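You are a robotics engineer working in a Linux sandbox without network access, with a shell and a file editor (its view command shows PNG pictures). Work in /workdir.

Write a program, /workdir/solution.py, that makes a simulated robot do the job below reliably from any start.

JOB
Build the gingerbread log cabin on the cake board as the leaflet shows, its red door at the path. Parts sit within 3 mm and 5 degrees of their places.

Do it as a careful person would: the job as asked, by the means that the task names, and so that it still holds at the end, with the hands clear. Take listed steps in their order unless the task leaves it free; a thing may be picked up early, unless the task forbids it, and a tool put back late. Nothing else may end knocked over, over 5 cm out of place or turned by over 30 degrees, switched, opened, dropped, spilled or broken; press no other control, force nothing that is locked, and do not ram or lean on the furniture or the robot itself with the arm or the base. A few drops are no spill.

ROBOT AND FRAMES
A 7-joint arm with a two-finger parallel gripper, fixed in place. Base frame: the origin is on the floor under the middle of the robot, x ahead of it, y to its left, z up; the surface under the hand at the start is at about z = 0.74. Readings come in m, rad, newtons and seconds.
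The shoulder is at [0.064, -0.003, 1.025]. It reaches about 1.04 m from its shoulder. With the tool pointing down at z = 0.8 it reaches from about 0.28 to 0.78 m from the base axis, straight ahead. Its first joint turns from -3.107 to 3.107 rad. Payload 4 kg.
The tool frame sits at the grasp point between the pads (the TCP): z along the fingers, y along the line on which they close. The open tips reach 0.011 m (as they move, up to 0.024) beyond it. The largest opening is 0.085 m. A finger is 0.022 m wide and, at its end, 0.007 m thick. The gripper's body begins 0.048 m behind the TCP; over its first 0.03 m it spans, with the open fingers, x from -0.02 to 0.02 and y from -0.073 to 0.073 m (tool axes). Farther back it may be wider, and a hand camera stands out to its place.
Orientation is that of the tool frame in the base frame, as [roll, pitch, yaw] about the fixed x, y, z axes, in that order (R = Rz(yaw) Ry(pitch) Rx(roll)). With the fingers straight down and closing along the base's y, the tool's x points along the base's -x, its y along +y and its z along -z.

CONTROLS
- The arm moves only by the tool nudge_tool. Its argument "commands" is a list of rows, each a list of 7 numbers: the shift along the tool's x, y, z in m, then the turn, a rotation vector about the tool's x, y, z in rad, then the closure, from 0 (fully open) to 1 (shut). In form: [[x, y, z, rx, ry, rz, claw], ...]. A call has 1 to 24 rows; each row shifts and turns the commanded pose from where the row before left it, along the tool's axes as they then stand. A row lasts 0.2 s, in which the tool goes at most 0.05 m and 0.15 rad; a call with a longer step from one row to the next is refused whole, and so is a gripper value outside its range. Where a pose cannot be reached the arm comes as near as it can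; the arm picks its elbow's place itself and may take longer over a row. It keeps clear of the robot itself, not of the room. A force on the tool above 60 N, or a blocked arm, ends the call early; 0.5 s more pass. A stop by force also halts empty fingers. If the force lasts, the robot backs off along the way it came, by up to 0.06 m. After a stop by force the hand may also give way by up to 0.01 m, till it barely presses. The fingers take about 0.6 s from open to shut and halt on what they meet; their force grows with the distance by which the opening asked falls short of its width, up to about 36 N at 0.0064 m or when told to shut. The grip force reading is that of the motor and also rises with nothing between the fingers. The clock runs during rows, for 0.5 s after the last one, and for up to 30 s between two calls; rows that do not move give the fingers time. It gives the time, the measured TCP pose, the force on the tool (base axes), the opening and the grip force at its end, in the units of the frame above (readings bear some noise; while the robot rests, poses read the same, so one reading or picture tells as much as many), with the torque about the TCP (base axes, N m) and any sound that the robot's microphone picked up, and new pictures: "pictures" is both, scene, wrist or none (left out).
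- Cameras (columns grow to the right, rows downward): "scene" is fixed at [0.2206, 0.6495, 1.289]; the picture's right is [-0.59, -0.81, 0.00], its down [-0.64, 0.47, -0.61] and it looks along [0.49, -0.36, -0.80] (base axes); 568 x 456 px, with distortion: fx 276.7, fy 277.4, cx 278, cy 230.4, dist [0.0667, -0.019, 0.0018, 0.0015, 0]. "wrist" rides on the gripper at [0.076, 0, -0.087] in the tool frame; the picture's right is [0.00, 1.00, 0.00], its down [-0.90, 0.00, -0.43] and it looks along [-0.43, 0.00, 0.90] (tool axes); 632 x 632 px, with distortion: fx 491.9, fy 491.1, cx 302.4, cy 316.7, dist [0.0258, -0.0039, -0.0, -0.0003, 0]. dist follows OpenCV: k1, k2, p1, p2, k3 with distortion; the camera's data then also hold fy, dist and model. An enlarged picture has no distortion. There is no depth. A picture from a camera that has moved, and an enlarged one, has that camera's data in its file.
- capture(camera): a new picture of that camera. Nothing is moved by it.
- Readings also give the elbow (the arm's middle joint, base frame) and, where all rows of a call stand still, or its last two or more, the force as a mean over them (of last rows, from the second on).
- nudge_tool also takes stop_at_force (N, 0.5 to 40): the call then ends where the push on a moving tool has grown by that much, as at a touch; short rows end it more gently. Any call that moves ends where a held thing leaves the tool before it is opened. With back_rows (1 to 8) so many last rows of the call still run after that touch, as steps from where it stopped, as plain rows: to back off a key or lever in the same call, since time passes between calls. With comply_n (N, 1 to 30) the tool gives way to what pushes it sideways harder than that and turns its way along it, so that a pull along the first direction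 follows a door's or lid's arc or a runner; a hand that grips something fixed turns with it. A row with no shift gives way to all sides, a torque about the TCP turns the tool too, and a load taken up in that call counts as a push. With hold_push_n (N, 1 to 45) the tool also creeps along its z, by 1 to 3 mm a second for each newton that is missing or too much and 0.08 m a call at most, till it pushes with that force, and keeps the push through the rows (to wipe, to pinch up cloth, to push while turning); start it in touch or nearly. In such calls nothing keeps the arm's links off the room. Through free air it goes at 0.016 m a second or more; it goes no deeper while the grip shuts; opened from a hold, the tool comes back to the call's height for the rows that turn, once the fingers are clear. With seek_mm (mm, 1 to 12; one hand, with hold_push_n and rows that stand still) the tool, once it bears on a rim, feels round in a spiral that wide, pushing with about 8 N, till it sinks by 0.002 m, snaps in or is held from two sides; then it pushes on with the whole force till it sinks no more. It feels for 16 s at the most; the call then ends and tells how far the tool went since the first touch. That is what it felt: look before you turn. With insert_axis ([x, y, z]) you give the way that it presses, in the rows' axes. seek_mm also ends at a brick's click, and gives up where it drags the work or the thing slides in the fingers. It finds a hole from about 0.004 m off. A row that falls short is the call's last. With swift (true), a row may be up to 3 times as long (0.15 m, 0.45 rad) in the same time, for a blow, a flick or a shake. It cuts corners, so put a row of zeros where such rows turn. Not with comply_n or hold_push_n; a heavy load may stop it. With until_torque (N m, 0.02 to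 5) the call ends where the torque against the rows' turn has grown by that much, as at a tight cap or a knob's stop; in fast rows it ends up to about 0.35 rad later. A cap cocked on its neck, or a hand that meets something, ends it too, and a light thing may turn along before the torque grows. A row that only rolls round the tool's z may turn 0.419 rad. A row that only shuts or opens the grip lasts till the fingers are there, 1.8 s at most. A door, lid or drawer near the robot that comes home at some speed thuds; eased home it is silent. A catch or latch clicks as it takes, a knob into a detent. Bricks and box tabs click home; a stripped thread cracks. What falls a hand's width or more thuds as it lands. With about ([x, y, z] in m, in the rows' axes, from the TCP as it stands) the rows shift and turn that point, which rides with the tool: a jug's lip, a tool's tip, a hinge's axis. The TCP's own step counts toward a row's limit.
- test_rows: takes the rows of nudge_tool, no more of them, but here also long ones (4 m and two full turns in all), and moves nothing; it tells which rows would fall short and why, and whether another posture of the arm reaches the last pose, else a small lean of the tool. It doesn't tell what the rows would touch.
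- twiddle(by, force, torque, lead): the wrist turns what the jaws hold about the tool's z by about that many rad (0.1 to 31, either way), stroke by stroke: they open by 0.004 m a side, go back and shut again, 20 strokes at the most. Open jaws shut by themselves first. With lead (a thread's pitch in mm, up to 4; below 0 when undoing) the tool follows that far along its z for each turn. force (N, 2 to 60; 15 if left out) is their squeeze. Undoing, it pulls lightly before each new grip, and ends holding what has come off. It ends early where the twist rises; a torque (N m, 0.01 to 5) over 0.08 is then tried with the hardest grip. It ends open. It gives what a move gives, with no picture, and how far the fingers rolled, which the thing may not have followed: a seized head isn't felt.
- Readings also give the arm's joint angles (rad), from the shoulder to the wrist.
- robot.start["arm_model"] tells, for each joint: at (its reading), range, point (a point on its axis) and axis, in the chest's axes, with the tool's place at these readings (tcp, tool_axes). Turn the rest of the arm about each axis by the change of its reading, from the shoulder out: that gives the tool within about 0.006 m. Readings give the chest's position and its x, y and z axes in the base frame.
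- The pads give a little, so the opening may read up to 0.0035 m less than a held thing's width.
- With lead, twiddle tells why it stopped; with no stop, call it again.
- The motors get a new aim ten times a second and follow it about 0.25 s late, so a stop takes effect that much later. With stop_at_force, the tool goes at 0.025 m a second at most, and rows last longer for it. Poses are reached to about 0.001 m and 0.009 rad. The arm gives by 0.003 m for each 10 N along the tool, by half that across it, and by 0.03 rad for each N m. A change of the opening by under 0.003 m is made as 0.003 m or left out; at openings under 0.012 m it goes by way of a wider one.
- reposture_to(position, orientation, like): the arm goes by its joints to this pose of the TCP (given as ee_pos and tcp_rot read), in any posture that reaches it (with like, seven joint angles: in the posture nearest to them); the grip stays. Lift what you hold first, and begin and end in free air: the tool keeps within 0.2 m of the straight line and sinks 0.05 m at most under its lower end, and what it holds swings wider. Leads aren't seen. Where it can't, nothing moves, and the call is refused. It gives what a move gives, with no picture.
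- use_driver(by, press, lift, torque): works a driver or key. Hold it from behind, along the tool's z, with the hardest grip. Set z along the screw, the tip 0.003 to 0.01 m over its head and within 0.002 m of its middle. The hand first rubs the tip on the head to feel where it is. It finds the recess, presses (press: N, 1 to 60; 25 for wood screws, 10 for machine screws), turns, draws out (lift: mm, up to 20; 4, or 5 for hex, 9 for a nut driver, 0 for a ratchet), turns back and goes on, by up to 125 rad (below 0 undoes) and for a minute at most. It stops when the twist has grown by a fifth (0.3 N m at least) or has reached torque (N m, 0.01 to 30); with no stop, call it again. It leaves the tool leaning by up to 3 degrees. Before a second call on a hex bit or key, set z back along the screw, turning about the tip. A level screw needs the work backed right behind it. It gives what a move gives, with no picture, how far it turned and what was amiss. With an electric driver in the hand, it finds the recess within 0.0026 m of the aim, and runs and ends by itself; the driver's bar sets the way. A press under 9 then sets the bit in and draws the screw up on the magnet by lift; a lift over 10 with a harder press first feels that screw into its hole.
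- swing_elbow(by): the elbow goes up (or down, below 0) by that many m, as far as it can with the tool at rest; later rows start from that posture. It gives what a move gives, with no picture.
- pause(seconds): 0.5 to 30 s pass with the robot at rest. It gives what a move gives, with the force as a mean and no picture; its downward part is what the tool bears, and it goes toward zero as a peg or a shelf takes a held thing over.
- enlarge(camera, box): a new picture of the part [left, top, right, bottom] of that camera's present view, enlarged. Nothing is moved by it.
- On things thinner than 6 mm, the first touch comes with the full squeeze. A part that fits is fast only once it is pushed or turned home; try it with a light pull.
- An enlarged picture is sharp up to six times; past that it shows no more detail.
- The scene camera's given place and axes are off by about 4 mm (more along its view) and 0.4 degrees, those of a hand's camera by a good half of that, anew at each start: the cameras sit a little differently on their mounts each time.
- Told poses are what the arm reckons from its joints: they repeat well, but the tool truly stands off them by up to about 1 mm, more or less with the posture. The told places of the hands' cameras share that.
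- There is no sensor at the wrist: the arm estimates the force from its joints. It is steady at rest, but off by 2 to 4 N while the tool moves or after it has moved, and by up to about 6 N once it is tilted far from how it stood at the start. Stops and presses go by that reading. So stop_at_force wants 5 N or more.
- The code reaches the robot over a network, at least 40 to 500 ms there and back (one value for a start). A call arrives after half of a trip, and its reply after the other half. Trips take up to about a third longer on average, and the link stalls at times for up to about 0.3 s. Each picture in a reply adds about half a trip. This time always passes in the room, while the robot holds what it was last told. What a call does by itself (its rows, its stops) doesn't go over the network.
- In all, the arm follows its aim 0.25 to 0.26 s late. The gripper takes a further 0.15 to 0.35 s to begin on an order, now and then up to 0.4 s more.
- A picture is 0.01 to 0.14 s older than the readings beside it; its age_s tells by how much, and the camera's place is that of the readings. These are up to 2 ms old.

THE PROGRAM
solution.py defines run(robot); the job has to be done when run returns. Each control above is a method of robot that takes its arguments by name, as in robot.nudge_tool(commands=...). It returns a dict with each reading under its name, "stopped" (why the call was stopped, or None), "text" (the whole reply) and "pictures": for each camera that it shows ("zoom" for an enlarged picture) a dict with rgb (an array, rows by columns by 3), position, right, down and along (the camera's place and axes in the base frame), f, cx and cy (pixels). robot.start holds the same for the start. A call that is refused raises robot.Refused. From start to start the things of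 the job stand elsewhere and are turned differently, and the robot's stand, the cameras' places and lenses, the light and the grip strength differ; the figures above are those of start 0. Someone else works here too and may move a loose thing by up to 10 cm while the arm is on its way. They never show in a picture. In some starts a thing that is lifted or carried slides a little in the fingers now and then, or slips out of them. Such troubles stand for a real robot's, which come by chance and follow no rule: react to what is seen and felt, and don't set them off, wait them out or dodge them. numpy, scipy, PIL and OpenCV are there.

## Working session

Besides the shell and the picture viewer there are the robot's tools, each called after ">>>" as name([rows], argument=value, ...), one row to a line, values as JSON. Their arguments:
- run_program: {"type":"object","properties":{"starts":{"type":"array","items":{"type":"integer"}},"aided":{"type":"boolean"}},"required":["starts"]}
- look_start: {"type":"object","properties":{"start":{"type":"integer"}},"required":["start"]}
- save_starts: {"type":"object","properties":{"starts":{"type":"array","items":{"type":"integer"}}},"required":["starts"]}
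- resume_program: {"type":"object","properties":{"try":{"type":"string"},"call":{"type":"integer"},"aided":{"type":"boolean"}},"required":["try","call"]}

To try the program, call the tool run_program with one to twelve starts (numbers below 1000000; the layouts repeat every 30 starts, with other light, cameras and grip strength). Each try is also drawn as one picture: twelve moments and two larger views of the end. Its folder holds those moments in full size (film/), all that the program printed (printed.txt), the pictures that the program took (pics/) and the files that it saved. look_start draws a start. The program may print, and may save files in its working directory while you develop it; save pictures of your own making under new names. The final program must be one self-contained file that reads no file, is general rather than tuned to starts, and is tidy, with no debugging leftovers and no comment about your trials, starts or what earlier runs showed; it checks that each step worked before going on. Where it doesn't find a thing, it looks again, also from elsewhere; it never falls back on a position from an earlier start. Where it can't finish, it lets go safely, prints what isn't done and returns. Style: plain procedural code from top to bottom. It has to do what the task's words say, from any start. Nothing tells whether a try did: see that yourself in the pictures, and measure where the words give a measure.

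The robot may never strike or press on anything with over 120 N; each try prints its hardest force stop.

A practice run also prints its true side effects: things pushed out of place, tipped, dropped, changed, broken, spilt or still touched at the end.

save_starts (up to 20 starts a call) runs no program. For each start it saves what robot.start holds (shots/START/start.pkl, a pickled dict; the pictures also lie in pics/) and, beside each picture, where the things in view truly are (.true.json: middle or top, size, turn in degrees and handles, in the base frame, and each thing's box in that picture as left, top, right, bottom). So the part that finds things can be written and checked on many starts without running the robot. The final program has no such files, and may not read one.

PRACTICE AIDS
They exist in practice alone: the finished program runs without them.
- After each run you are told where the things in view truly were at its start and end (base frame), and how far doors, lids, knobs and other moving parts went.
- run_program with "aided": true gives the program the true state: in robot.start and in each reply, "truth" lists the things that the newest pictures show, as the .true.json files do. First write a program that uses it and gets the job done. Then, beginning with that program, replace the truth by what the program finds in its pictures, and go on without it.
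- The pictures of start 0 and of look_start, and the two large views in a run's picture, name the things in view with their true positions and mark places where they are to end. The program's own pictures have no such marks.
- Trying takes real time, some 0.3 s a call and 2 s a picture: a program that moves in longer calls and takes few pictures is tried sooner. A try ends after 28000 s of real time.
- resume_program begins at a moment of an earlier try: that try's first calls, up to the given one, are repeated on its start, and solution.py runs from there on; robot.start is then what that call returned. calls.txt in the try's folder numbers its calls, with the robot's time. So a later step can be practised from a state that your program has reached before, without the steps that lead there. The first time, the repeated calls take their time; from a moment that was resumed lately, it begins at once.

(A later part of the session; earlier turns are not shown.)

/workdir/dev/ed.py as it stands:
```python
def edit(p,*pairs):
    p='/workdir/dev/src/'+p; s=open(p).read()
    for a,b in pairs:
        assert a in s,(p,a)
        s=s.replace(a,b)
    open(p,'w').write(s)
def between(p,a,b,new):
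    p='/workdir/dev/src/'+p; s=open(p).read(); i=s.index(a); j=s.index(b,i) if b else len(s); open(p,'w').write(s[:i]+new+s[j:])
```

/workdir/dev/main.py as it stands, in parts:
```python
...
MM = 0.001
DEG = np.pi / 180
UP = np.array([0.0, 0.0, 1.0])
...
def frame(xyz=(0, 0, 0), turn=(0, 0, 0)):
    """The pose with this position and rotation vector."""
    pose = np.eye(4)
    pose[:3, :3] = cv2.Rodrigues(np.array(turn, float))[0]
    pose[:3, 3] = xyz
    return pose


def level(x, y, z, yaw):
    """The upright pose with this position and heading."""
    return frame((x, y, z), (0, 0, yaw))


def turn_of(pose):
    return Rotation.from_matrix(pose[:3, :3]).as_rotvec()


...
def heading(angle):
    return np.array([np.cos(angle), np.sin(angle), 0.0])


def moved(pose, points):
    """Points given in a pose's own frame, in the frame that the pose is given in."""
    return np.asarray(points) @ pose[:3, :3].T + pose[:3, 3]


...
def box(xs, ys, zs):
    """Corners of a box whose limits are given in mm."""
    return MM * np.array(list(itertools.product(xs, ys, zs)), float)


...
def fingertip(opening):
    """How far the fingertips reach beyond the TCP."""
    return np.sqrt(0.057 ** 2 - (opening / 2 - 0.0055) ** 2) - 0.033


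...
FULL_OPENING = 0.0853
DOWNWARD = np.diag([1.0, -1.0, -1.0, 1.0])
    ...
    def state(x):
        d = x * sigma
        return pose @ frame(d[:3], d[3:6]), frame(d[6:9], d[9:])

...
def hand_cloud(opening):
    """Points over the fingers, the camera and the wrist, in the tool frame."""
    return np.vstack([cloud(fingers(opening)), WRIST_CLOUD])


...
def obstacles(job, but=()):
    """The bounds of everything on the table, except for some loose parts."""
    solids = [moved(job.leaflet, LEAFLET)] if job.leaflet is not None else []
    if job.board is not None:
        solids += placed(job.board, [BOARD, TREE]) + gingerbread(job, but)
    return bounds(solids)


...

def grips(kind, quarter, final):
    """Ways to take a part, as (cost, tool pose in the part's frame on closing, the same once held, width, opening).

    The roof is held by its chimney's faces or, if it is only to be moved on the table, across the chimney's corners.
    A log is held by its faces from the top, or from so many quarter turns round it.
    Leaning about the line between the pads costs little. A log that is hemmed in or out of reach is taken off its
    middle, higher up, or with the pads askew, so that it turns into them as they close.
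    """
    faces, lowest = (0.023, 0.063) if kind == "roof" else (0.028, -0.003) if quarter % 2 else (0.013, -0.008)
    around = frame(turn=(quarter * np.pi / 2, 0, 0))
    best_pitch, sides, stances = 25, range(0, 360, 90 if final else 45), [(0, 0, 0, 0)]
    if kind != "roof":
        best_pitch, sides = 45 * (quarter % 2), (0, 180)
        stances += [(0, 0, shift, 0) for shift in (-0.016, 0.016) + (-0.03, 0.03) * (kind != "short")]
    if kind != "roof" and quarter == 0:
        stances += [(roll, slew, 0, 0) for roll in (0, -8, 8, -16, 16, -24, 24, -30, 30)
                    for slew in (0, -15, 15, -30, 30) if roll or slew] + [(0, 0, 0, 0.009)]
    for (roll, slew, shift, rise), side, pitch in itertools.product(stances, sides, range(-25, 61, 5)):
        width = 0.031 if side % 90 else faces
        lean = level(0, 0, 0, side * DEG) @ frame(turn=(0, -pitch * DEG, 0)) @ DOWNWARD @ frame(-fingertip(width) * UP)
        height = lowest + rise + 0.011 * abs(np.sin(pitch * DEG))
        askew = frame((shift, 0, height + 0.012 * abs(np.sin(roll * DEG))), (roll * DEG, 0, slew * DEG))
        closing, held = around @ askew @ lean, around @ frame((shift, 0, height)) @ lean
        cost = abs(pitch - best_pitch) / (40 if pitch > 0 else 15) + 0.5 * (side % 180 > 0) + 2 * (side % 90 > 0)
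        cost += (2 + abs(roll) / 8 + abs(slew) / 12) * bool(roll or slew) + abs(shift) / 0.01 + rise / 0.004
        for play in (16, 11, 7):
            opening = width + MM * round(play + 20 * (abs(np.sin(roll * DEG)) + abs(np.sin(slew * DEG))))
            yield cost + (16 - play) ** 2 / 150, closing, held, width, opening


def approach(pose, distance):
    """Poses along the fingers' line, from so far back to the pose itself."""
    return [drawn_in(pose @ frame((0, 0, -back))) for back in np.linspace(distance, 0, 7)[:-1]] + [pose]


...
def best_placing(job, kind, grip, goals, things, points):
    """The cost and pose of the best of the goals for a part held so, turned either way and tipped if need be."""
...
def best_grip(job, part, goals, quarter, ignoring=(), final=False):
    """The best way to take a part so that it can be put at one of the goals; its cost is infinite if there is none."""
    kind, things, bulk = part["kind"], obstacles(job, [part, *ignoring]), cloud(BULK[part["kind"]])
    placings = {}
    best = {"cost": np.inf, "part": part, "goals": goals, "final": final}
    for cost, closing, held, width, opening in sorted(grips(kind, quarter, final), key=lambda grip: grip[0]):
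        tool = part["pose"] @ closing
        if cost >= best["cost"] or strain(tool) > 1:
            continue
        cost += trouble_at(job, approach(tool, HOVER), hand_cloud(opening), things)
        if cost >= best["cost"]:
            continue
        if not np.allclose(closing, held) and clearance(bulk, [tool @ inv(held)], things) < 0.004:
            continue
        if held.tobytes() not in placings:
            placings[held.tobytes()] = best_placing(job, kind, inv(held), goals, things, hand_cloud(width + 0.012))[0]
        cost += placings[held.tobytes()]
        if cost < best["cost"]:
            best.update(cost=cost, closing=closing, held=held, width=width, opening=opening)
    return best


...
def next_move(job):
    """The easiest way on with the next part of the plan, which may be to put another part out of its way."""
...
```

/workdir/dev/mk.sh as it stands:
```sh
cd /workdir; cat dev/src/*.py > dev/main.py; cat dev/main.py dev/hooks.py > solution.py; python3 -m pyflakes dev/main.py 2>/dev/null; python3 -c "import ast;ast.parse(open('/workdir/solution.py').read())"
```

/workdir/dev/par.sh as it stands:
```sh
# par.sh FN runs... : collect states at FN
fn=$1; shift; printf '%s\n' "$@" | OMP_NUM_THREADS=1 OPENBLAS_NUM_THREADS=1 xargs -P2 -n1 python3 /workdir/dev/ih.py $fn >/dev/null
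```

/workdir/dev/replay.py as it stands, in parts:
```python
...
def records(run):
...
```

>>> run_program(starts=[85,55,25,50,51,52,53,54,56,57,58,59], aided=true)

```text
start 85: the program ran to its end; ended at 372 s after 135 calls; force stops 0; side effects: none; picture: runs/038_start85/film.png
truly, at the start (base frame, m): cake board middle [0.58, 0.247, 0.764], turned -55.0 degrees; door log middle [0.434, 0.399, 0.754], turned -30.0 degrees; long log middle [0.755, 0.051, 0.754], turned 150.0 degrees; short log middle [0.341, 0.51, 0.754], turned 145.0 degrees; window log middle [0.371, 0.374, 0.754], turned -53.0 degrees; short log middle [0.901, -0.013, 0.754], turned -44.0 degrees; window log middle [0.494, 0.465, 0.754], turned -59.0 degrees; cabin roof middle [0.886, 0.169, 0.784], turned -20.0 degrees; inner lid middle [0.056, 0.728, 0.747], turned -45.0 degrees
truly, at the end (base frame, m): cake board middle [0.58, 0.247, 0.764], turned -55.0 degrees; door log middle [0.551, 0.226, 0.766], turned 125.0 degrees; long log middle [0.61, 0.267, 0.766], turned -55.0 degrees; short log middle [0.552, 0.288, 0.78], turned 35.0 degrees; window log middle [0.609, 0.267, 0.794], turned 125.0 degrees; short log middle [0.609, 0.206, 0.78], turned 35.0 degrees; window log middle [0.551, 0.227, 0.794], turned 125.0 degrees; cabin roof middle [0.58, 0.248, 0.838], turned 125.0 degrees; cabin leaflet middle [0.687, 0.432, 0.888], turned -48.0 degrees
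The cabin is built.

start 55: the program ran to its end; ended at 378 s after 137 calls; force stops 0; side effects: none; picture: runs/038_start55/film.png
truly, at the start (base frame, m): cake board middle [0.58, 0.247, 0.764], turned -55.0 degrees; door log middle [0.434, 0.399, 0.754], turned -30.0 degrees; long log middle [0.755, 0.051, 0.754], turned 150.0 degrees; short log middle [0.341, 0.51, 0.754], turned 145.0 degrees; window log middle [0.371, 0.374, 0.754], turned -53.0 degrees; short log middle [0.901, -0.013, 0.754], turned -44.0 degrees; window log middle [0.494, 0.465, 0.754], turned -59.0 degrees; cabin roof middle [0.886, 0.169, 0.784], turned -20.0 degrees; cabin leaflet middle [0.687, 0.432, 0.888], turned -48.0 degrees
truly, at the end (base frame, m): cake board middle [0.58, 0.247, 0.764], turned -55.0 degrees; door log middle [0.551, 0.227, 0.766], turned 124.0 degrees; window log middle [0.609, 0.268, 0.794], turned 124.0 degrees; short log middle [0.609, 0.206, 0.78], turned 35.0 degrees; window log middle [0.551, 0.227, 0.794], turned 124.0 degrees; cabin roof middle [0.58, 0.247, 0.838], turned 124.0 degrees; cabin leaflet middle [0.687, 0.432, 0.888], turned -48.0 degrees
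The cabin is built.

start 25: the program ran to its end; ended at 376 s after 133 calls; force stops 0; side effects: none; picture: runs/038_start25/film.png
truly, at the start (base frame, m): cake board middle [0.58, 0.247, 0.764], turned -55.0 degrees; door log middle [0.435, 0.399, 0.754], turned -30.0 degrees; long log middle [0.755, 0.051, 0.754], turned 150.0 degrees; short log middle [0.341, 0.51, 0.754], turned 145.0 degrees; window log middle [0.371, 0.374, 0.754], turned -53.0 degrees; short log middle [0.901, -0.014, 0.754], turned -44.0 degrees; window log middle [0.494, 0.465, 0.754], turned -59.0 degrees; cabin roof middle [0.886, 0.168, 0.784], turned -20.0 degrees; cabin leaflet middle [0.687, 0.432, 0.888], turned -48.0 degrees
truly, at the end (base frame, m): cake board middle [0.58, 0.247, 0.764], turned -55.0 degrees; door log middle [0.551, 0.226, 0.766], turned 125.0 degrees; long log middle [0.61, 0.267, 0.766], turned -55.0 degrees; short log middle [0.552, 0.288, 0.78], turned 35.0 degrees; window log middle [0.61, 0.268, 0.794], turned 125.0 degrees; short log middle [0.609, 0.206, 0.78], turned 35.0 degrees; window log middle [0.552, 0.227, 0.794], turned 125.0 degrees; cabin roof middle [0.58, 0.248, 0.838], turned 125.0 degrees; cabin leaflet middle [0.687, 0.432, 0.888], turned -48.0 degrees
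The cabin is built.

start 50: the program ran to its end; ended at 297 s after 104 calls; force stops 0; side effects: none; picture: runs/038_start50/film.png
truly, at the start (base frame, m): cake board middle [0.538, 0.277, 0.764], turned -46.0 degrees; door log middle [0.337, 0.452, 0.754], turned -37.0 degrees; long log middle [0.565, 0.065, 0.754], turned -47.0 degrees; short log middle [0.205, 0.507, 0.754], turned -29.0 degrees; window log middle [0.209, 0.422, 0.754], turned 132.0 degrees; short log middle [0.805, 0.012, 0.754], turned 17.0 degrees; window log middle [0.428, 0.532, 0.754], turned 12.0 degrees; cabin roof middle [0.697, 0.132, 0.784], turned -51.0 degrees; cabin leaflet middle [0.678, 0.385, 0.888], turned -46.0 degrees
truly, at the end (base frame, m): cake board middle [0.538, 0.277, 0.764], turned -46.0 degrees; door log middle [0.512, 0.252, 0.766], turned 134.0 degrees; long log middle [0.564, 0.302, 0.766], turned 134.0 degrees; short log middle [0.504, 0.313, 0.78], turned -136.0 degrees; window log middle [0.565, 0.3, 0.794], turned -47.0 degrees; window log middle [0.513, 0.252, 0.794], turned -47.0 degrees; cabin roof middle [0.54, 0.276, 0.838], turned -47.0 degrees; cabin leaflet middle [0.678, 0.385, 0.888], turned -46.0 degrees
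The cabin is built.

start 51: the program ran to its end; ended at 315 s after 107 calls; force stops 0; side effects: none; picture: runs/038_start51/film.png
truly, at the start (base frame, m): cake board middle [0.621, 0.27, 0.764], turned -43.0 degrees; door log middle [0.458, 0.4, 0.754], turned -69.0 degrees; long log middle [0.682, 0.04, 0.754], turned 162.0 degrees; short log middle [0.304, 0.51, 0.754], turned -176.0 degrees; window log middle [0.356, 0.379, 0.754], turned 159.0 degrees; short log middle [0.893, -0.043, 0.754], turned 44.0 degrees; window log middle [0.447, 0.562, 0.754], turned -113.0 degrees; cabin roof middle [0.805, 0.086, 0.784], turned -44.0 degrees
truly, at the end (base frame, m): cake board middle [0.621, 0.27, 0.764], turned -43.0 degrees; door log middle [0.597, 0.244, 0.766], turned 137.0 degrees; long log middle [0.645, 0.297, 0.766], turned -43.0 degrees; short log middle [0.584, 0.304, 0.78], turned -133.0 degrees; window log middle [0.645, 0.296, 0.794], turned -43.0 degrees; window log middle [0.597, 0.244, 0.794], turned 137.0 degrees; cabin roof middle [0.621, 0.27, 0.838], turned -43.0 degrees; cabin leaflet middle [0.725, 0.404, 0.888], turned -43.0 degrees
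The cabin is built.

start 52: the program ran to its end; ended at 362 s after 126 calls; force stops 0; side effects: none; picture: runs/038_start52/film.png
truly, at the start (base frame, m): cake board middle [0.672, 0.235, 0.764], turned -45.0 degrees; door log middle [0.469, 0.392, 0.754], turned -35.0 degrees; long log middle [0.766, 0.03, 0.754], turned -40.0 degrees; short log middle [0.363, 0.494, 0.754], turned 48.0 degrees; window log middle [0.406, 0.383, 0.754], turned 142.0 degrees; short log middle [0.943, -0.01, 0.754], turned 6.0 degrees; window log middle [0.494, 0.528, 0.754], turned -104.0 degrees; cabin roof middle [0.861, 0.092, 0.784], turned -46.0 degrees
truly, at the end (base frame, m): cake board middle [0.672, 0.235, 0.764], turned -45.0 degrees; door log middle [0.647, 0.21, 0.766], turned 135.0 degrees; long log middle [0.697, 0.261, 0.766], turned -45.0 degrees; short log middle [0.637, 0.27, 0.78], turned 45.0 degrees; window log middle [0.697, 0.26, 0.794], turned -45.0 degrees; short log middle [0.708, 0.2, 0.78], turned 45.0 degrees; window log middle [0.648, 0.21, 0.794], turned 135.0 degrees; cabin roof middle [0.673, 0.235, 0.838], turned -45.0 degrees; cabin leaflet middle [0.812, 0.389, 0.888], turned -46.0 degrees
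Looking again: a move ended early: stopped in row 6: the held thing left the tool; the commanded pose is now the measured one.
The cabin is built.

start 53: the program ran to its end; ended at 329 s after 118 calls; force stops 0; side effects: none; picture: runs/038_start53/film.png
truly, at the start (base frame, m): cake board middle [0.629, 0.346, 0.764], turned -45.0 degrees; door log middle [0.437, 0.442, 0.754], turned -43.0 degrees; long log middle [0.698, 0.13, 0.754], turned -57.0 degrees; short log middle [0.328, 0.543, 0.754], turned -21.0 degrees; window log middle [0.419, 0.377, 0.754], turned -46.0 degrees; short log middle [0.859, 0.051, 0.754], turned 40.0 degrees; window log middle [0.511, 0.523, 0.754], turned -51.0 degrees; cabin roof middle [0.822, 0.162, 0.784], turned -45.0 degrees
truly, at the end (base frame, m): cake board middle [0.629, 0.346, 0.764], turned -45.0 degrees; short log middle [0.594, 0.382, 0.78], turned -135.0 degrees; window log middle [0.654, 0.372, 0.794], turned 135.0 degrees; window log middle [0.604, 0.322, 0.794], turned 135.0 degrees; cabin roof middle [0.629, 0.347, 0.838], turned -45.0 degrees; cabin leaflet middle [0.712, 0.499, 0.888], turned -44.0 degrees
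The cabin is built.

start 54: the program ran to its end; ended at 355 s after 112 calls; force stops 0; side effects: none; picture: runs/038_start54/film.png
truly, at the start (base frame, m): cake board middle [0.519, 0.4, 0.764], turned -36.0 degrees; door log middle [0.373, 0.552, 0.754], turned -55.0 degrees; long log middle [0.628, 0.197, 0.754], turned -29.0 degrees; short log middle [0.201, 0.657, 0.754], turned 2.0 degrees; window log middle [0.313, 0.531, 0.754], turned 146.0 degrees; short log middle [0.783, 0.049, 0.754], turned -75.0 degrees; window log middle [0.401, 0.645, 0.754], turned -46.0 degrees; cabin roof middle [0.858, 0.196, 0.784], turned 165.0 degrees; cabin leaflet middle [0.687, 0.519, 0.888], turned -48.0 degrees
truly, at the end (base frame, m): cake board middle [0.519, 0.401, 0.764], turned -36.0 degrees; cabin roof middle [0.518, 0.401, 0.838], turned 144.0 degrees; cabin leaflet middle [0.687, 0.519, 0.888], turned -48.0 degrees
The cabin is built.

start 56: the program ran to its end; ended at 341 s after 124 calls; force stops 0; side effects: none; picture: runs/038_start56/film.png
truly, at the start (base frame, m): cake board middle [0.569, 0.244, 0.764], turned -53.0 degrees; door log middle [0.395, 0.407, 0.754], turned -35.0 degrees; long log middle [0.684, -0.015, 0.754], turned 145.0 degrees; short log middle [0.214, 0.472, 0.754], turned 120.0 degrees; window log middle [0.364, 0.343, 0.754], turned -26.0 degrees; short log middle [0.911, -0.013, 0.754], turned -169.0 degrees; window log middle [0.448, 0.462, 0.754], turned -28.0 degrees; cabin roof middle [0.729, 0.084, 0.784], turned -45.0 degrees; cabin leaflet middle [0.712, 0.359, 0.888], turned -45.0 degrees
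truly, at the end (base frame, m): cake board middle [0.569, 0.244, 0.764], turned -53.0 degrees; door log middle [0.541, 0.223, 0.766], turned 127.0 degrees; long log middle [0.598, 0.266, 0.766], turned -53.0 degrees; short log middle [0.54, 0.284, 0.78], turned 37.0 degrees; window log middle [0.542, 0.223, 0.794], turned 127.0 degrees; window log middle [0.598, 0.265, 0.794], turned 127.0 degrees; cabin roof middle [0.57, 0.244, 0.838], turned -53.0 degrees; cabin leaflet middle [0.712, 0.359, 0.888], turned -45.0 degrees
The cabin is built.

start 57: the program ran to its end; ended at 342 s after 106 calls; force stops 0; side effects: none; picture: runs/038_start57/film.png
truly, at the start (base frame, m): cake board middle [0.57, 0.313, 0.764], turned 136.0 degrees; door log middle [0.389, 0.421, 0.754], turned -41.0 degrees; long log middle [0.757, -0.024, 0.754], turned -45.0 degrees; short log middle [0.283, 0.523, 0.754], turned -1.0 degrees; window log middle [0.331, 0.378, 0.754], turned 133.0 degrees; short log middle [0.84, 0.012, 0.754], turned -164.0 degrees; window log middle [0.436, 0.526, 0.754], turned 105.0 degrees; cabin roof middle [0.752, 0.154, 0.784], turned 41.0 degrees
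truly, at the end (base frame, m): cake board middle [0.57, 0.313, 0.764], turned 136.0 degrees; door log middle [0.595, 0.339, 0.766], turned -44.0 degrees; long log middle [0.546, 0.287, 0.766], turned -44.0 degrees; short log middle [0.606, 0.278, 0.78], turned 46.0 degrees; window log middle [0.594, 0.339, 0.794], turned 136.0 degrees; short log middle [0.534, 0.347, 0.78], turned -134.0 degrees; window log middle [0.545, 0.287, 0.794], turned 136.0 degrees; cabin roof middle [0.57, 0.313, 0.838], turned -44.0 degrees; cabin leaflet middle [0.712, 0.43, 0.888], turned -45.0 degrees
The cabin is built.

start 58: the program ran to its end; ended at 383 s after 110 calls; force stops 0; side effects: none; picture: runs/038_start58/film.png
truly, at the start (base frame, m): cake board middle [0.618, 0.296, 0.764], turned -47.0 degrees; door log middle [0.419, 0.402, 0.754], turned -44.0 degrees; long log middle [0.642, 0.098, 0.754], turned 143.0 degrees; short log middle [0.256, 0.516, 0.754], turned -123.0 degrees; window log middle [0.447, 0.277, 0.754], turned 123.0 degrees; short log middle [0.832, -0.049, 0.754], turned -92.0 degrees; window log middle [0.414, 0.551, 0.754], turned -101.0 degrees; cabin roof middle [0.784, 0.121, 0.784], turned -48.0 degrees; cabin leaflet middle [0.748, 0.394, 0.888], turned -45.0 degrees
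truly, at the end (base frame, m): cake board middle [0.618, 0.296, 0.764], turned -47.0 degrees; door log middle [0.592, 0.272, 0.766], turned 133.0 degrees; long log middle [0.644, 0.321, 0.766], turned -47.0 degrees; short log middle [0.584, 0.333, 0.78], turned -137.0 degrees; window log middle [0.447, 0.277, 0.754], turned 123.0 degrees; short log middle [0.865, -0.049, 0.746], turned -91.0 degrees; window log middle [0.414, 0.551, 0.754], turned -101.0 degrees; cabin roof middle [0.784, 0.121, 0.784], turned -48.0 degrees; cabin leaflet middle [0.748, 0.394, 0.888], turned -45.0 degrees
Looking again: a move ended early: stopped in row 1: the held thing left the tool; the commanded pose is now the measured one.
Looking again: the short part is out of reach.
Looking again: the short part is out of reach.
Looking again: the short part is out of reach.
Looking again: the short part is out of reach.
Not done; still to be built on: short, window, window, roof

start 59: the program ran to its end; ended at 474 s after 162 calls; force stops 0; side effects: none; picture: runs/038_start59/film.png
truly, at the start (base frame, m): cake board middle [0.509, 0.284, 0.764], turned -42.0 degrees; door log middle [0.358, 0.431, 0.754], turned -45.0 degrees; long log middle [0.58, 0.065, 0.754], turned -40.0 degrees; short log middle [0.235, 0.536, 0.754], turned 37.0 degrees; window log middle [0.298, 0.385, 0.754], turned 132.0 degrees; short log middle [0.843, 0.097, 0.754], turned -140.0 degrees; window log middle [0.435, 0.59, 0.754], turned 21.0 degrees; cabin roof middle [0.7, 0.162, 0.784], turned -45.0 degrees
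truly, at the end (base frame, m): cake board middle [0.509, 0.284, 0.764], turned -42.0 degrees; long log middle [0.533, 0.311, 0.766], turned 138.0 degrees; short log middle [0.472, 0.318, 0.78], turned 48.0 degrees; window log middle [0.533, 0.31, 0.794], turned -42.0 degrees; window log middle [0.485, 0.258, 0.794], turned -42.0 degrees; cabin roof middle [0.509, 0.284, 0.838], turned -42.0 degrees; cabin leaflet middle [0.651, 0.424, 0.888], turned -43.0 degrees
Looking again: a move ended early: stopped in row 6: the held thing left the tool; the commanded pose is now the measured one.
Looking again: a move ended early: stopped in row 8: the held thing left the tool; the commanded pose is now the measured one.
The cabin is built.
```

```bash
cd /workdir && cat dev/x3.py | head -40; cat dev/drops.py; sh dev/par.sh next_move runs/038_start5[0-9]; grep -a "survey\|RAISED\|== next" runs/038_start58/log.txt | cut -c1-250; grep -ah "== next" runs/03[048]_*/log.txt runs/028_*/log.txt | grep -v 'skew \[ *-\?0\. *-\?0\. *-\?0\.\]' | cut -c17-120 | sort | uniq | head -50
```

```text
def run(robot):
    job = types.SimpleNamespace(robot=robot, reading=robot.start, **_STATE)
    global lower
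    f=lower
    def lower(*a):
        h=f(*a); print(a[2:],round(h*1000,1),job.reading['contact_force'],job.reading['stopped']); return h
    seat(job); release(job)
    print(check_seated(job, look_round(job, cabin_top(job))))

# ======== forced drops, for practice
_sight = sighting_pose
_DR = {"done": set(), "rng": None}
def sighting_pose(job, tool):
    pose = _sight(job, tool)
    if _DR["rng"] is None:
        _DR["rng"] = np.random.default_rng(int(abs(job.robot.start["ee_pos"][0]) * 1e4) + _SEED)
        _DR["at"] = set(_DR["rng"].choice(_WHICH, _COUNT, replace=False))
    rng = _DR["rng"]
    if job.built in _DR["at"] and job.built not in _DR["done"]:
        _DR["done"].add(job.built)
        poses = route(job, pose)
        mode = rng.choice(_MODES)
        if mode == "flat":
            poses = [job.aim] + glide(job.aim, frame((0, 0, 0.01)) @ job.aim @ frame(turn=(0.45 * rng.choice([-1, 1]), 0, 0)))
        elif mode == "late":
            poses = poses[:max(1, len(poses) - rng.integers(0, 5))]
        else:
            poses = poses[:max(1, rng.integers(0, len(poses)))]
        move(job, poses)
        _log("FORCED DROP", mode, job.held["kind"], (job.tool @ job.held["grip"])[:3, 3] * 1000)
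        job.opening = job.held["width"] + 0.02
        move(job, [job.aim] * 4 + [raised(job.aim, r) for r in (0.01, 0.025, 0.04)])
        job.opening = job.held["width"] - 0.004
        move(job, [job.aim] * 5)
        check_grip(job)
    return pose
[ 15/p 9   49s] survey built 0 roof [785.6 122.7] 132; door [417.9 402.2] 136; plain [642.2 100.1] 143; window [446.7 277.4] 123; window [413.4 551.8] 79; short [255.6 517.2] 57; short [833.3 -46.6] 88
[ 15/p 9   50s] == next 0 plain final cost 0.6 pitch 0 skew [0. 0. 0.] open 29
[ 27/p13   70s] == next 1 door final cost 0.6 pitch 0 skew [0. 0. 0.] open 29
[ 40/p17   91s] == next 2 short final cost 0.6 pitch 0 skew [0. 0. 0.] open 29
[ 52/p21  112s] == next 3 short final cost 4.6 pitch 0 skew [-16.   0.   0.] open 35
[ 58/p23  122s] RAISED in move : a move ended early: stopped in row 1: the held thing left the tool; the commanded pose is now the measured one
[ 72/p32  154s] survey built 3 roof [785.  121.6] 132; window [413.6 551.2] 79; window [447.2 277.9] 123; short [866.1 -47.9] 89 z746 up[0. 1. 0.]
[ 72/p32  159s] RAISED in next_move : the short part is out of reach
[ 81/p38  180s] survey built 3 roof [784.3 121.6] 132; window [413.8 552.3] 79; window [447.  278.2] 123; short [865.8 -47.6] 89 z746 up[0. 1. 0.]
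[ 81/p38  183s] RAISED in next_move : the short part is out of reach
[ 94/p46  210s] survey built 3 roof [785.1 122.3] 132; window [413.9 552.3] 79; window [446.6 278.1] 123; short [866.5 -47.2] 89 z746 up[0. 1. 0.]
[ 94/p46  214s] RAISED in next_move : the short part is out of reach
[108/p55  241s] survey built 3 roof [784.9 121.6] 132; window [413.5 551.3] 79; window [447.2 277.9] 123; short [865.9 -47.9] 89 z746 up[0. 1. 0.]
[108/p55  245s] RAISED in next_move : the short part is out of reach
== next 1 door final cost 7.1 pitch 15 skew [-16.   0.   0.] open 26
== next 3 short final cost 4.6 pitch 0 skew [-16.   0.   0.] open 35
== next 3 short final cost 5.6 pitch 0 skew [-24.   0.   0.] open 37
== next 3 short final cost 6.8 pitch 35 skew [ 0. -0. 15.] open 25
```

```bash
cd /workdir && grep -a -A7 "next 3 short" runs/038_start58/log.txt | head -12 | cut -c1-260; echo; grep -a -B3 -A1 "left the tool" runs/038_start5[29]/log.txt | cut -c1-240; python3 - <<'E'
import sys; sys.path.insert(0,'/workdir/dev')
from replay import *
rec=records('runs/038_start58')
for i in range(53,60):
    n,kw,r=rec[i]; print(i,n,len(kw.get('commands',[])),r['ee_pos'],r['grip_width'],r['finger_force'],r['contact_force'],r['stopped'])
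fs=sorted(glob.glob('runs/038_start58/pics/*wrist.png'))
cv2.imwrite('dev/a.png',np.hstack([cv2.imread(f) for f in fs[21:23]]))
E
```

```text
[ 52/p21  112s] == next 3 short final cost 4.6 pitch 0 skew [-16.   0.   0.] open 35
[ 53/p22  115s]   changes 0 mm2 225/0
[ 57/p23  121s]   picked: moved [-0.8 -2.2  0. ] off plan [-0.3  0.   1.3]mm [ 0. -0.  0.]deg width 0.0128 0.0128 force 1.0 [0.3, 0.4, -1.2] 331/0
[ 58/p23  122s] STOPPED stopped in row 1: the held thing left the tool [0.4, -0.4, 0.2] 0.0083 [0.8254, -0.0489, 0.8189]
[ 58/p23  122s] RAISED in move : a move ended early: stopped in row 1: the held thing left the tool; the commanded pose is now the measured one
[ 71/p31  146s] study 3 views board [617.7 296.8 751.2]mm [  0.    0.  -46.8]deg mount [-1.2  2.   0.3]mm [ 0.1 -0.   0. ]deg 2142/33
[ 72/p32  154s] survey built 3 roof [785.  121.6] 132; window [413.6 551.2] 79; window [447.2 277.9] 123; short [866.1 -47.9] 89 z746 up[0. 1. 0.]
[ 72/p32  159s] RAISED in next_move : the short part is out of reach

runs/038_start52/log.txt-[ 90/p34  170s] == next 6 roof final cost 0.5 pitch 40 skew [-0. -0. -0.] open 39
runs/038_start52/log.txt-[ 91/p34  170s] elbow [0.576, 0.895, 0.588] [0.436, 0.859, 0.241] [ 0.2 -0.1  0.1]
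runs/038_start52/log.txt-[ 92/p35  172s]   changes 0 mm2 181/8
runs/038_start52/log.txt:[ 96/p36  177s] STOPPED stopped in row 6: the held thing left the tool [0.5, 1.5, 3.7] 0.0185 [0.8514, 0.102, 0.8687]
runs/038_start52/log.txt:[ 96/p36  177s] RAISED in move : a move ended early: stopped in row 6: the held thing left the tool; the commanded pose is now the measured one
runs/038_start52/log.txt-[ 98/p36  179s] elbow [0.487, 1.178, 0.55] [0.445, 1.166, 0.365] [-0.4 -0.4 -0.1]
--
runs/038_start59/log.txt-[ 60/p24  106s]   seated [1.3 0.5 1.1]mm [-0.2  0.2 -0.2]deg 241/1 1
runs/038_start59/log.txt-[ 60/p24  107s] == next 3 short final cost 1.8 pitch 15 skew [ 0. -0.  0.] open 29
runs/038_start59/log.txt-[ 61/p25  109s]   changes 0 mm2 354/0
runs/038_start59/log.txt:[ 65/p26  113s] STOPPED stopped in row 6: the held thing left the tool [0.0, -1.0, 0.8] 0.0095 [0.8377, 0.0927, 0.8127]
runs/038_start59/log.txt:[ 65/p26  113s] RAISED in move : a move ended early: stopped in row 6: the held thing left the tool; the commanded pose is now the measured one
runs/038_start59/log.txt-[ 78/p34  139s] study 3 views board [508.9 283.1 751.7]mm [  0.    0.  -42.4]deg mount [-2.5 -1.3 -3.1]mm [ 0.1 -0.3 -0. ]deg 2104/30
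--
runs/038_start59/log.txt-[120/p50  214s] elbow [1.401, 0.677, 0.82] [1.14, 0.588, 0.379] [-0.1  0.4 -0.8]
runs/038_start59/log.txt-[121/p51  216s]   changes 0 mm2 202/1
runs/038_start59/log.txt-[125/p52  220s]   picked: moved [-0.5 -0.1  0. ] off plan [-0.1 -0.   0.1]mm [-0.   0.1 -0. ]deg width 0.0228 0.0228 force 23.0 [-0.5, 0.4, -1.1] 188/1
runs/038_start59/log.txt:[126/p53  223s] STOPPED stopped in row 8: the held thing left the tool [1.3, -1.5, 1.7] 0.0187 [0.5937, 0.2377, 0.9155]
runs/038_start59/log.txt:[126/p53  223s] RAISED in move : a move ended early: stopped in row 8: the held thing left the tool; the commanded pose is now the measured one
runs/038_start59/log.txt-[139/p61  243s] study 3 views board [509.1 283.3 751.7]mm [  0.    0.  -42.3]deg mount [-2.6 -1.3 -3.1]mm [ 0.1 -0.3 -0. ]deg 1301/143
53 nudge_tool 21 [0.8006, -0.0461, 0.8587] 0.0602 0.1 [0.5, -0.8, 0.6] None
54 nudge_tool 7 [0.8128, -0.0476, 0.8152] 0.0349 0.0 [-0.2, 0.3, -1.6] None
55 nudge_tool 5 [0.8251, -0.0483, 0.7723] 0.0349 0.0 [0.5, 0.2, -0.2] None
56 nudge_tool 3 [0.8252, -0.0483, 0.7736] 0.0128 11.0 [0.5, -0.5, 2.3] None
57 nudge_tool 6 [0.825, -0.0477, 0.8134] 0.0128 1.0 [0.3, 0.4, -1.2] None
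58 nudge_tool 24 [0.8254, -0.0489, 0.8189] 0.0083 0.0 [0.4, -0.4, 0.2] stopped in row 1: the held thing left the tool; the commanded pose is now the measured one
59 nudge_tool 13 [0.8251, -0.0483, 0.9094] 0.0163 0.1 [0.3, -2.3, -0.4] None
```

View /workdir/dev/a.png

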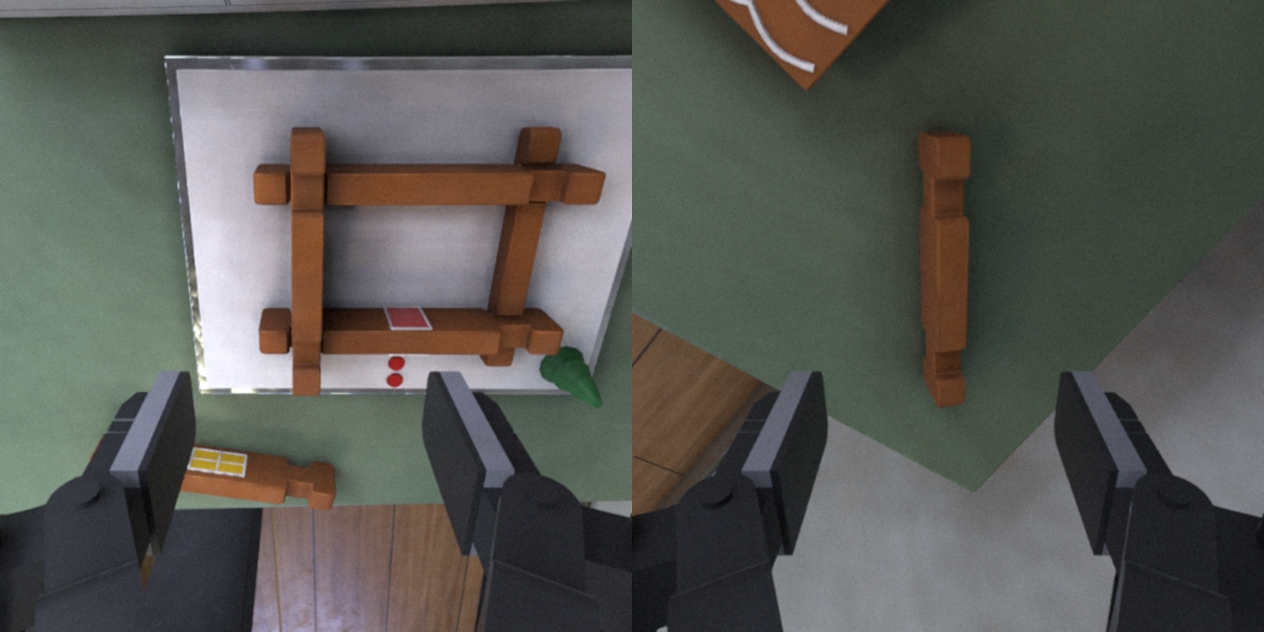

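```bash
cd /workdir && python3 - <<'E'
import sys
sys.path.insert(0,'/workdir/dev')
from ed import *
s=open('dev/src/h_handle.py').read()
a=s.index('def grips('); b=s.index('def approach(')
new='''LOG_BLOCK = box(np.arange(-72, 73, 2), (-6.5, 0, 6.5), np.arange(-14, 15, 2))


def span(tool):
    """The opening with which the fingers just pass a log on their way to this pose in its frame."""
    x, y, z = moved(inv(tool), LOG_BLOCK).T
    return 2 * np.abs(y[(np.abs(x) < 0.011) & (z < fingertip(0.03))]).max()


@functools.lru_cache(maxsize=None)
def grips(kind, quarter, final):
    """Ways to take a part, as (cost, tool pose in the part's frame on closing, the same once held, width, opening).

    The roof is held by its chimney's faces or, if it is only to be moved on the table, across the chimney's corners.
    A log is held by its faces from the top, or from so many quarter turns round it.
    Leaning about the line between the pads costs little. A log that is hemmed in or out of reach is taken off its
    middle, higher up, or with the pads askew, so that it turns into them as they close.
    """
    faces, lowest = (0.023, 0.063) if kind == "roof" else (0.028, -0.003) if quarter % 2 else (0.013, -0.008)
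    around = frame(turn=(quarter * np.pi / 2, 0, 0))
    best_pitch, sides, stances, ways = 25, range(0, 360, 90 if final else 45), [(0, 0, 0, 0)], []
    if kind != "roof":
        best_pitch, sides = 45 * (quarter % 2), (0, 180)
        stances += [(0, 0, shift, 0) for shift in (-0.016, 0.016) + (-0.03, 0.03) * (kind != "short")]
        stances += [(0, slew, 0, 0) for slew in (-15, 15, -30, 30, -45, 45) if quarter or abs(slew) < 45]
    if kind != "roof" and quarter == 0:
        stances += [(roll, slew, 0, 0) for roll in (-8, 8, -16, 16, -24, 24, -30, 30)
                    for slew in (0, -15, 15, -30, 30)] + [(0, 0, 0, 0.009)]
    for (roll, slew, shift, rise), side, pitch in itertools.product(stances, sides, range(-25, 61, 5)):
        width = 0.031 if side % 90 else faces
        lean = level(0, 0, 0, side * DEG) @ frame(turn=(0, -pitch * DEG, 0)) @ DOWNWARD @ frame(-fingertip(width) * UP)
        height = lowest + rise + 0.011 * abs(np.sin(pitch * DEG))
        held = around @ frame((shift, 0, height)) @ lean
        pivot = frame(-0.009 * np.tan(pitch * DEG) * heading(side * DEG))
        askew = frame((shift, 0, height + 0.012 * abs(np.sin(roll * DEG))), (roll * DEG, 0, slew * DEG))
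        closing = around @ pivot @ askew @ inv(pivot) @ lean
        cost = abs(pitch - best_pitch) / (40 if pitch > 0 else 15) + 0.5 * (side % 180 > 0) + 2 * (side % 90 > 0)
        cost += (2 + abs(roll) / 8 + abs(slew) / 12) * bool(roll or slew) + abs(shift) / 0.01 + rise / 0.004
        needed = span(closing) if roll or slew else width
        ways += [(cost + (16 - play) ** 2 / 150, closing, held, width, round(needed + play * MM, 3))
                 for play in (16, 11, 7) if needed + play * MM < FULL_OPENING]
    return sorted(ways, key=lambda way: way[0])


'''
open('dev/src/h_handle.py','w').write(s[:a].rstrip('\n')+'\n'+new+s[b:])
edit('h_handle.py',('in sorted(grips(kind, quarter, final), key=lambda grip: grip[0]):','in grips(kind, quarter, final):'))
E
sh dev/mk.sh; awk 'length>120' dev/main.py; sed -n 1,16p dev/src/h_handle.py
cat > dev/t44.py <<'E'
import sys,time; sys.path.insert(0,'/workdir/dev')
from ih import *
np.set_printoptions(precision=1,suppress=True,linewidth=220)
t=time.time(); G=grips('short',0,True); print(len(G),time.time()-t)
for q in (0,1):
  seen=set()
  for c,cl,h,w,o in grips('short',q,True):
    sk=turn_of(inv(frame(turn=(q*np.pi/2,0,0)))@cl@inv(h)@frame(turn=(q*np.pi/2,0,0)))/DEG; hh=inv(frame(turn=(q*np.pi/2,0,0)))@h; p=round(np.degrees(np.arccos(-hh[2,2])))
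    key=(round(abs(sk[0])),round(abs(sk[2])),p)
    if key in seen or p not in (0,25,45,60) or key[0] not in (0,16,30) : continue
    seen.add(key); print(q,key,'cost %.1f'%c,'open',o*1000,'old',round(w*1000+16+20*(np.sin(key[0]*DEG)+np.sin(key[1]*DEG))))
job,_=state('038_start58','next_move',-1)
for k in range(5):
    t=time.time(); w=next_move(job); part=w['part']
    print(part['kind'],part['pose'][:3,3]*1000,'final',w['final'],'cost %.1f'%w['cost'],w['opening'],'skew',turn_of(w['closing']@inv(w['held']))/DEG,'tool z',(part['pose']@w['closing'])[:3,2],'%.1fs'%(time.time()-t))
    if w['final']: break
    c,pose=best_placing(job,part['kind'],inv(w['held']),w['goals'],obstacles(job,[part]),hand_cloud(w['width']+.012)); part['pose']=pose
E
python3 dev/t44.py
```

```text
# ---------------------------------------------------------------- planning a grip

SQUEEZE = 0.004  # the fingers are asked to close by this much beyond a part's width
GIVE = 0.0005  # the arm yields outward by this much as it presses down
HOVER = 0.09  # the hand looks at a part from this far back before it takes it
DETOUR = 3  # the cost of setting a part down and taking it anew
MOST_MOVES = 5
LOG_BLOCK = box(np.arange(-72, 73, 2), (-6.5, 0, 6.5), np.arange(-14, 15, 2))


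def span(tool):
    """The opening with which the fingers just pass a log on their way to this pose in its frame."""
    x, y, z = moved(inv(tool), LOG_BLOCK).T
    return 2 * np.abs(y[(np.abs(x) < 0.011) & (z < fingertip(0.03))]).max()


5184 0.17586445808410645
0 (0, 0, 0) cost 0.0 open 29.0 old 29
0 (0, 0, 25) cost 0.6 open 29.0 old 29
0 (0, 0, 45) cost 1.1 open 29.0 old 29
0 (0, 0, 60) cost 1.5 open 29.0 old 29
0 (0, 15, 0) cost 3.2 open 35.0 old 34
0 (0, 15, 25) cost 3.9 open 38.0 old 34
0 (16, 0, 0) cost 4.0 open 39.0 old 35
0 (0, 15, 45) cost 4.4 open 40.0 old 34
0 (0, 30, 0) cost 4.5 open 43.0 old 39
0 (16, 0, 25) cost 4.6 open 36.0 old 35
0 (0, 15, 60) cost 4.8 open 44.0 old 34
0 (0, 30, 25) cost 5.1 open 49.0 old 39
0 (16, 0, 45) cost 5.1 open 35.0 old 35
0 (16, 15, 0) cost 5.2 open 44.0 old 40
0 (16, 0, 60) cost 5.5 open 34.0 old 35
0 (0, 30, 45) cost 5.6 open 54.0 old 39
0 (30, 0, 0) cost 5.8 open 43.0 old 39
0 (16, 15, 25) cost 5.9 open 44.0 old 40
0 (0, 30, 60) cost 6.0 open 62.0 old 39
0 (16, 15, 45) cost 6.4 open 43.0 old 40
0 (30, 0, 25) cost 6.4 open 39.0 old 39
0 (16, 30, 0) cost 6.5 open 52.0 old 45
0 (16, 15, 60) cost 6.8 open 42.0 old 40
0 (30, 0, 45) cost 6.9 open 37.0 old 39
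0 (30, 15, 0) cost 7.0 open 50.0 old 44
0 (16, 30, 25) cost 7.1 open 52.0 old 45
0 (30, 0, 60) cost 7.2 open 41.0 old 39
0 (16, 30, 45) cost 7.6 open 51.0 old 45
0 (30, 15, 25) cost 7.6 open 44.0 old 44
0 (16, 30, 60) cost 8.0 open 54.0 old 45
0 (30, 15, 45) cost 8.1 open 40.0 old 44
0 (30, 30, 0) cost 8.2 open 58.0 old 49
0 (30, 15, 60) cost 8.5 open 46.0 old 44
0 (30, 30, 25) cost 8.9 open 52.0 old 49
0 (30, 30, 45) cost 9.4 open 46.0 old 49
0 (30, 30, 60) cost 9.8 open 55.0 old 49
1 (0, 0, 45) cost 0.0 open 44.0 old 44
1 (0, 0, 60) cost 0.4 open 44.0 old 44
1 (0, 0, 25) cost 0.5 open 44.0 old 44
1 (0, 0, 0) cost 3.0 open 44.0 old 44
1 (0, 15, 45) cost 3.2 open 50.0 old 49
1 (0, 15, 60) cost 3.6 open 53.0 old 49
1 (0, 15, 25) cost 3.8 open 52.0 old 49
1 (0, 30, 45) cost 4.5 open 59.0 old 54
1 (0, 30, 60) cost 4.9 open 66.0 old 54
1 (0, 30, 25) cost 5.0 open 64.0 old 54
1 (0, 45, 45) cost 5.8 open 74.0 old 58
1 (0, 15, 0) cost 6.2 open 50.0 old 49
1 (0, 45, 25) cost 6.2 open 81.0 old 58
1 (0, 45, 60) cost 6.3 open 81.0 old 58
1 (0, 30, 0) cost 7.5 open 60.0 old 54
1 (0, 45, 0) cost 8.8 open 75.0 old 58
short [865.9 -47.9 745.8] final False cost 5.8 0.074 skew [  0. -45.   0.] tool z [ 0.5  0.5 -0.7] 1.9s
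short [750.4 -14.7 797.3] final False cost 3.9 0.029 skew [ 0. -0.  0.] tool z [ 0.6 -0.6 -0.5] 0.5s
short [750.4 -14.7 753.3] final True cost 0.7 0.029 skew [0. 0. 0.] tool z [ 0.1 -0.1 -1. ] 0.1s
```

```bash
cd /workdir && ls -d runs/028_* runs/029_* | tr '\n' ' '; ls runs/*/next_move.pkl | tr '\n' ' '; sh dev/par.sh next_move $(for r in runs/030_* runs/028_*; do [ -f $r/next_move.pkl ] || echo $r; done); ls runs/*/next_move.pkl | wc -l
```

```text
runs/028_start64 runs/028_start69 runs/028_start70 runs/028_start71 runs/028_start72 runs/028_start73 runs/028_start74 runs/028_start75 runs/028_start76 runs/028_start77 runs/028_start78 runs/028_start79 runs/029_start104 runs/029_start134 runs/029_start164 runs/015_start0/next_move.pkl runs/015_start1/next_move.pkl runs/015_start10/next_move.pkl runs/015_start11/next_move.pkl runs/015_start12/next_move.pkl runs/015_start13/next_move.pkl runs/015_start14/next_move.pkl runs/015_start3/next_move.pkl runs/015_start4/next_move.pkl runs/015_start5/next_move.pkl runs/015_start7/next_move.pkl runs/015_start9/next_move.pkl runs/016_start15/next_move.pkl runs/016_start17/next_move.pkl runs/016_start34/next_move.pkl runs/016_start41/next_move.pkl runs/016_start43/next_move.pkl runs/028_start69/next_move.pkl runs/028_start74/next_move.pkl runs/034_start25/next_move.pkl runs/034_start55/next_move.pkl runs/034_start85/next_move.pkl runs/038_start50/next_move.pkl runs/038_start51/next_move.pkl runs/038_start52/next_move.pkl runs/038_start53/next_move.pkl runs/038_start54/next_move.pkl runs/038_start55/next_move.pkl runs/038_start56/next_move.pkl runs/038_start57/next_move.pkl runs/038_start58/next_move.pkl runs/038_start59/next_move.pkl 54
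```

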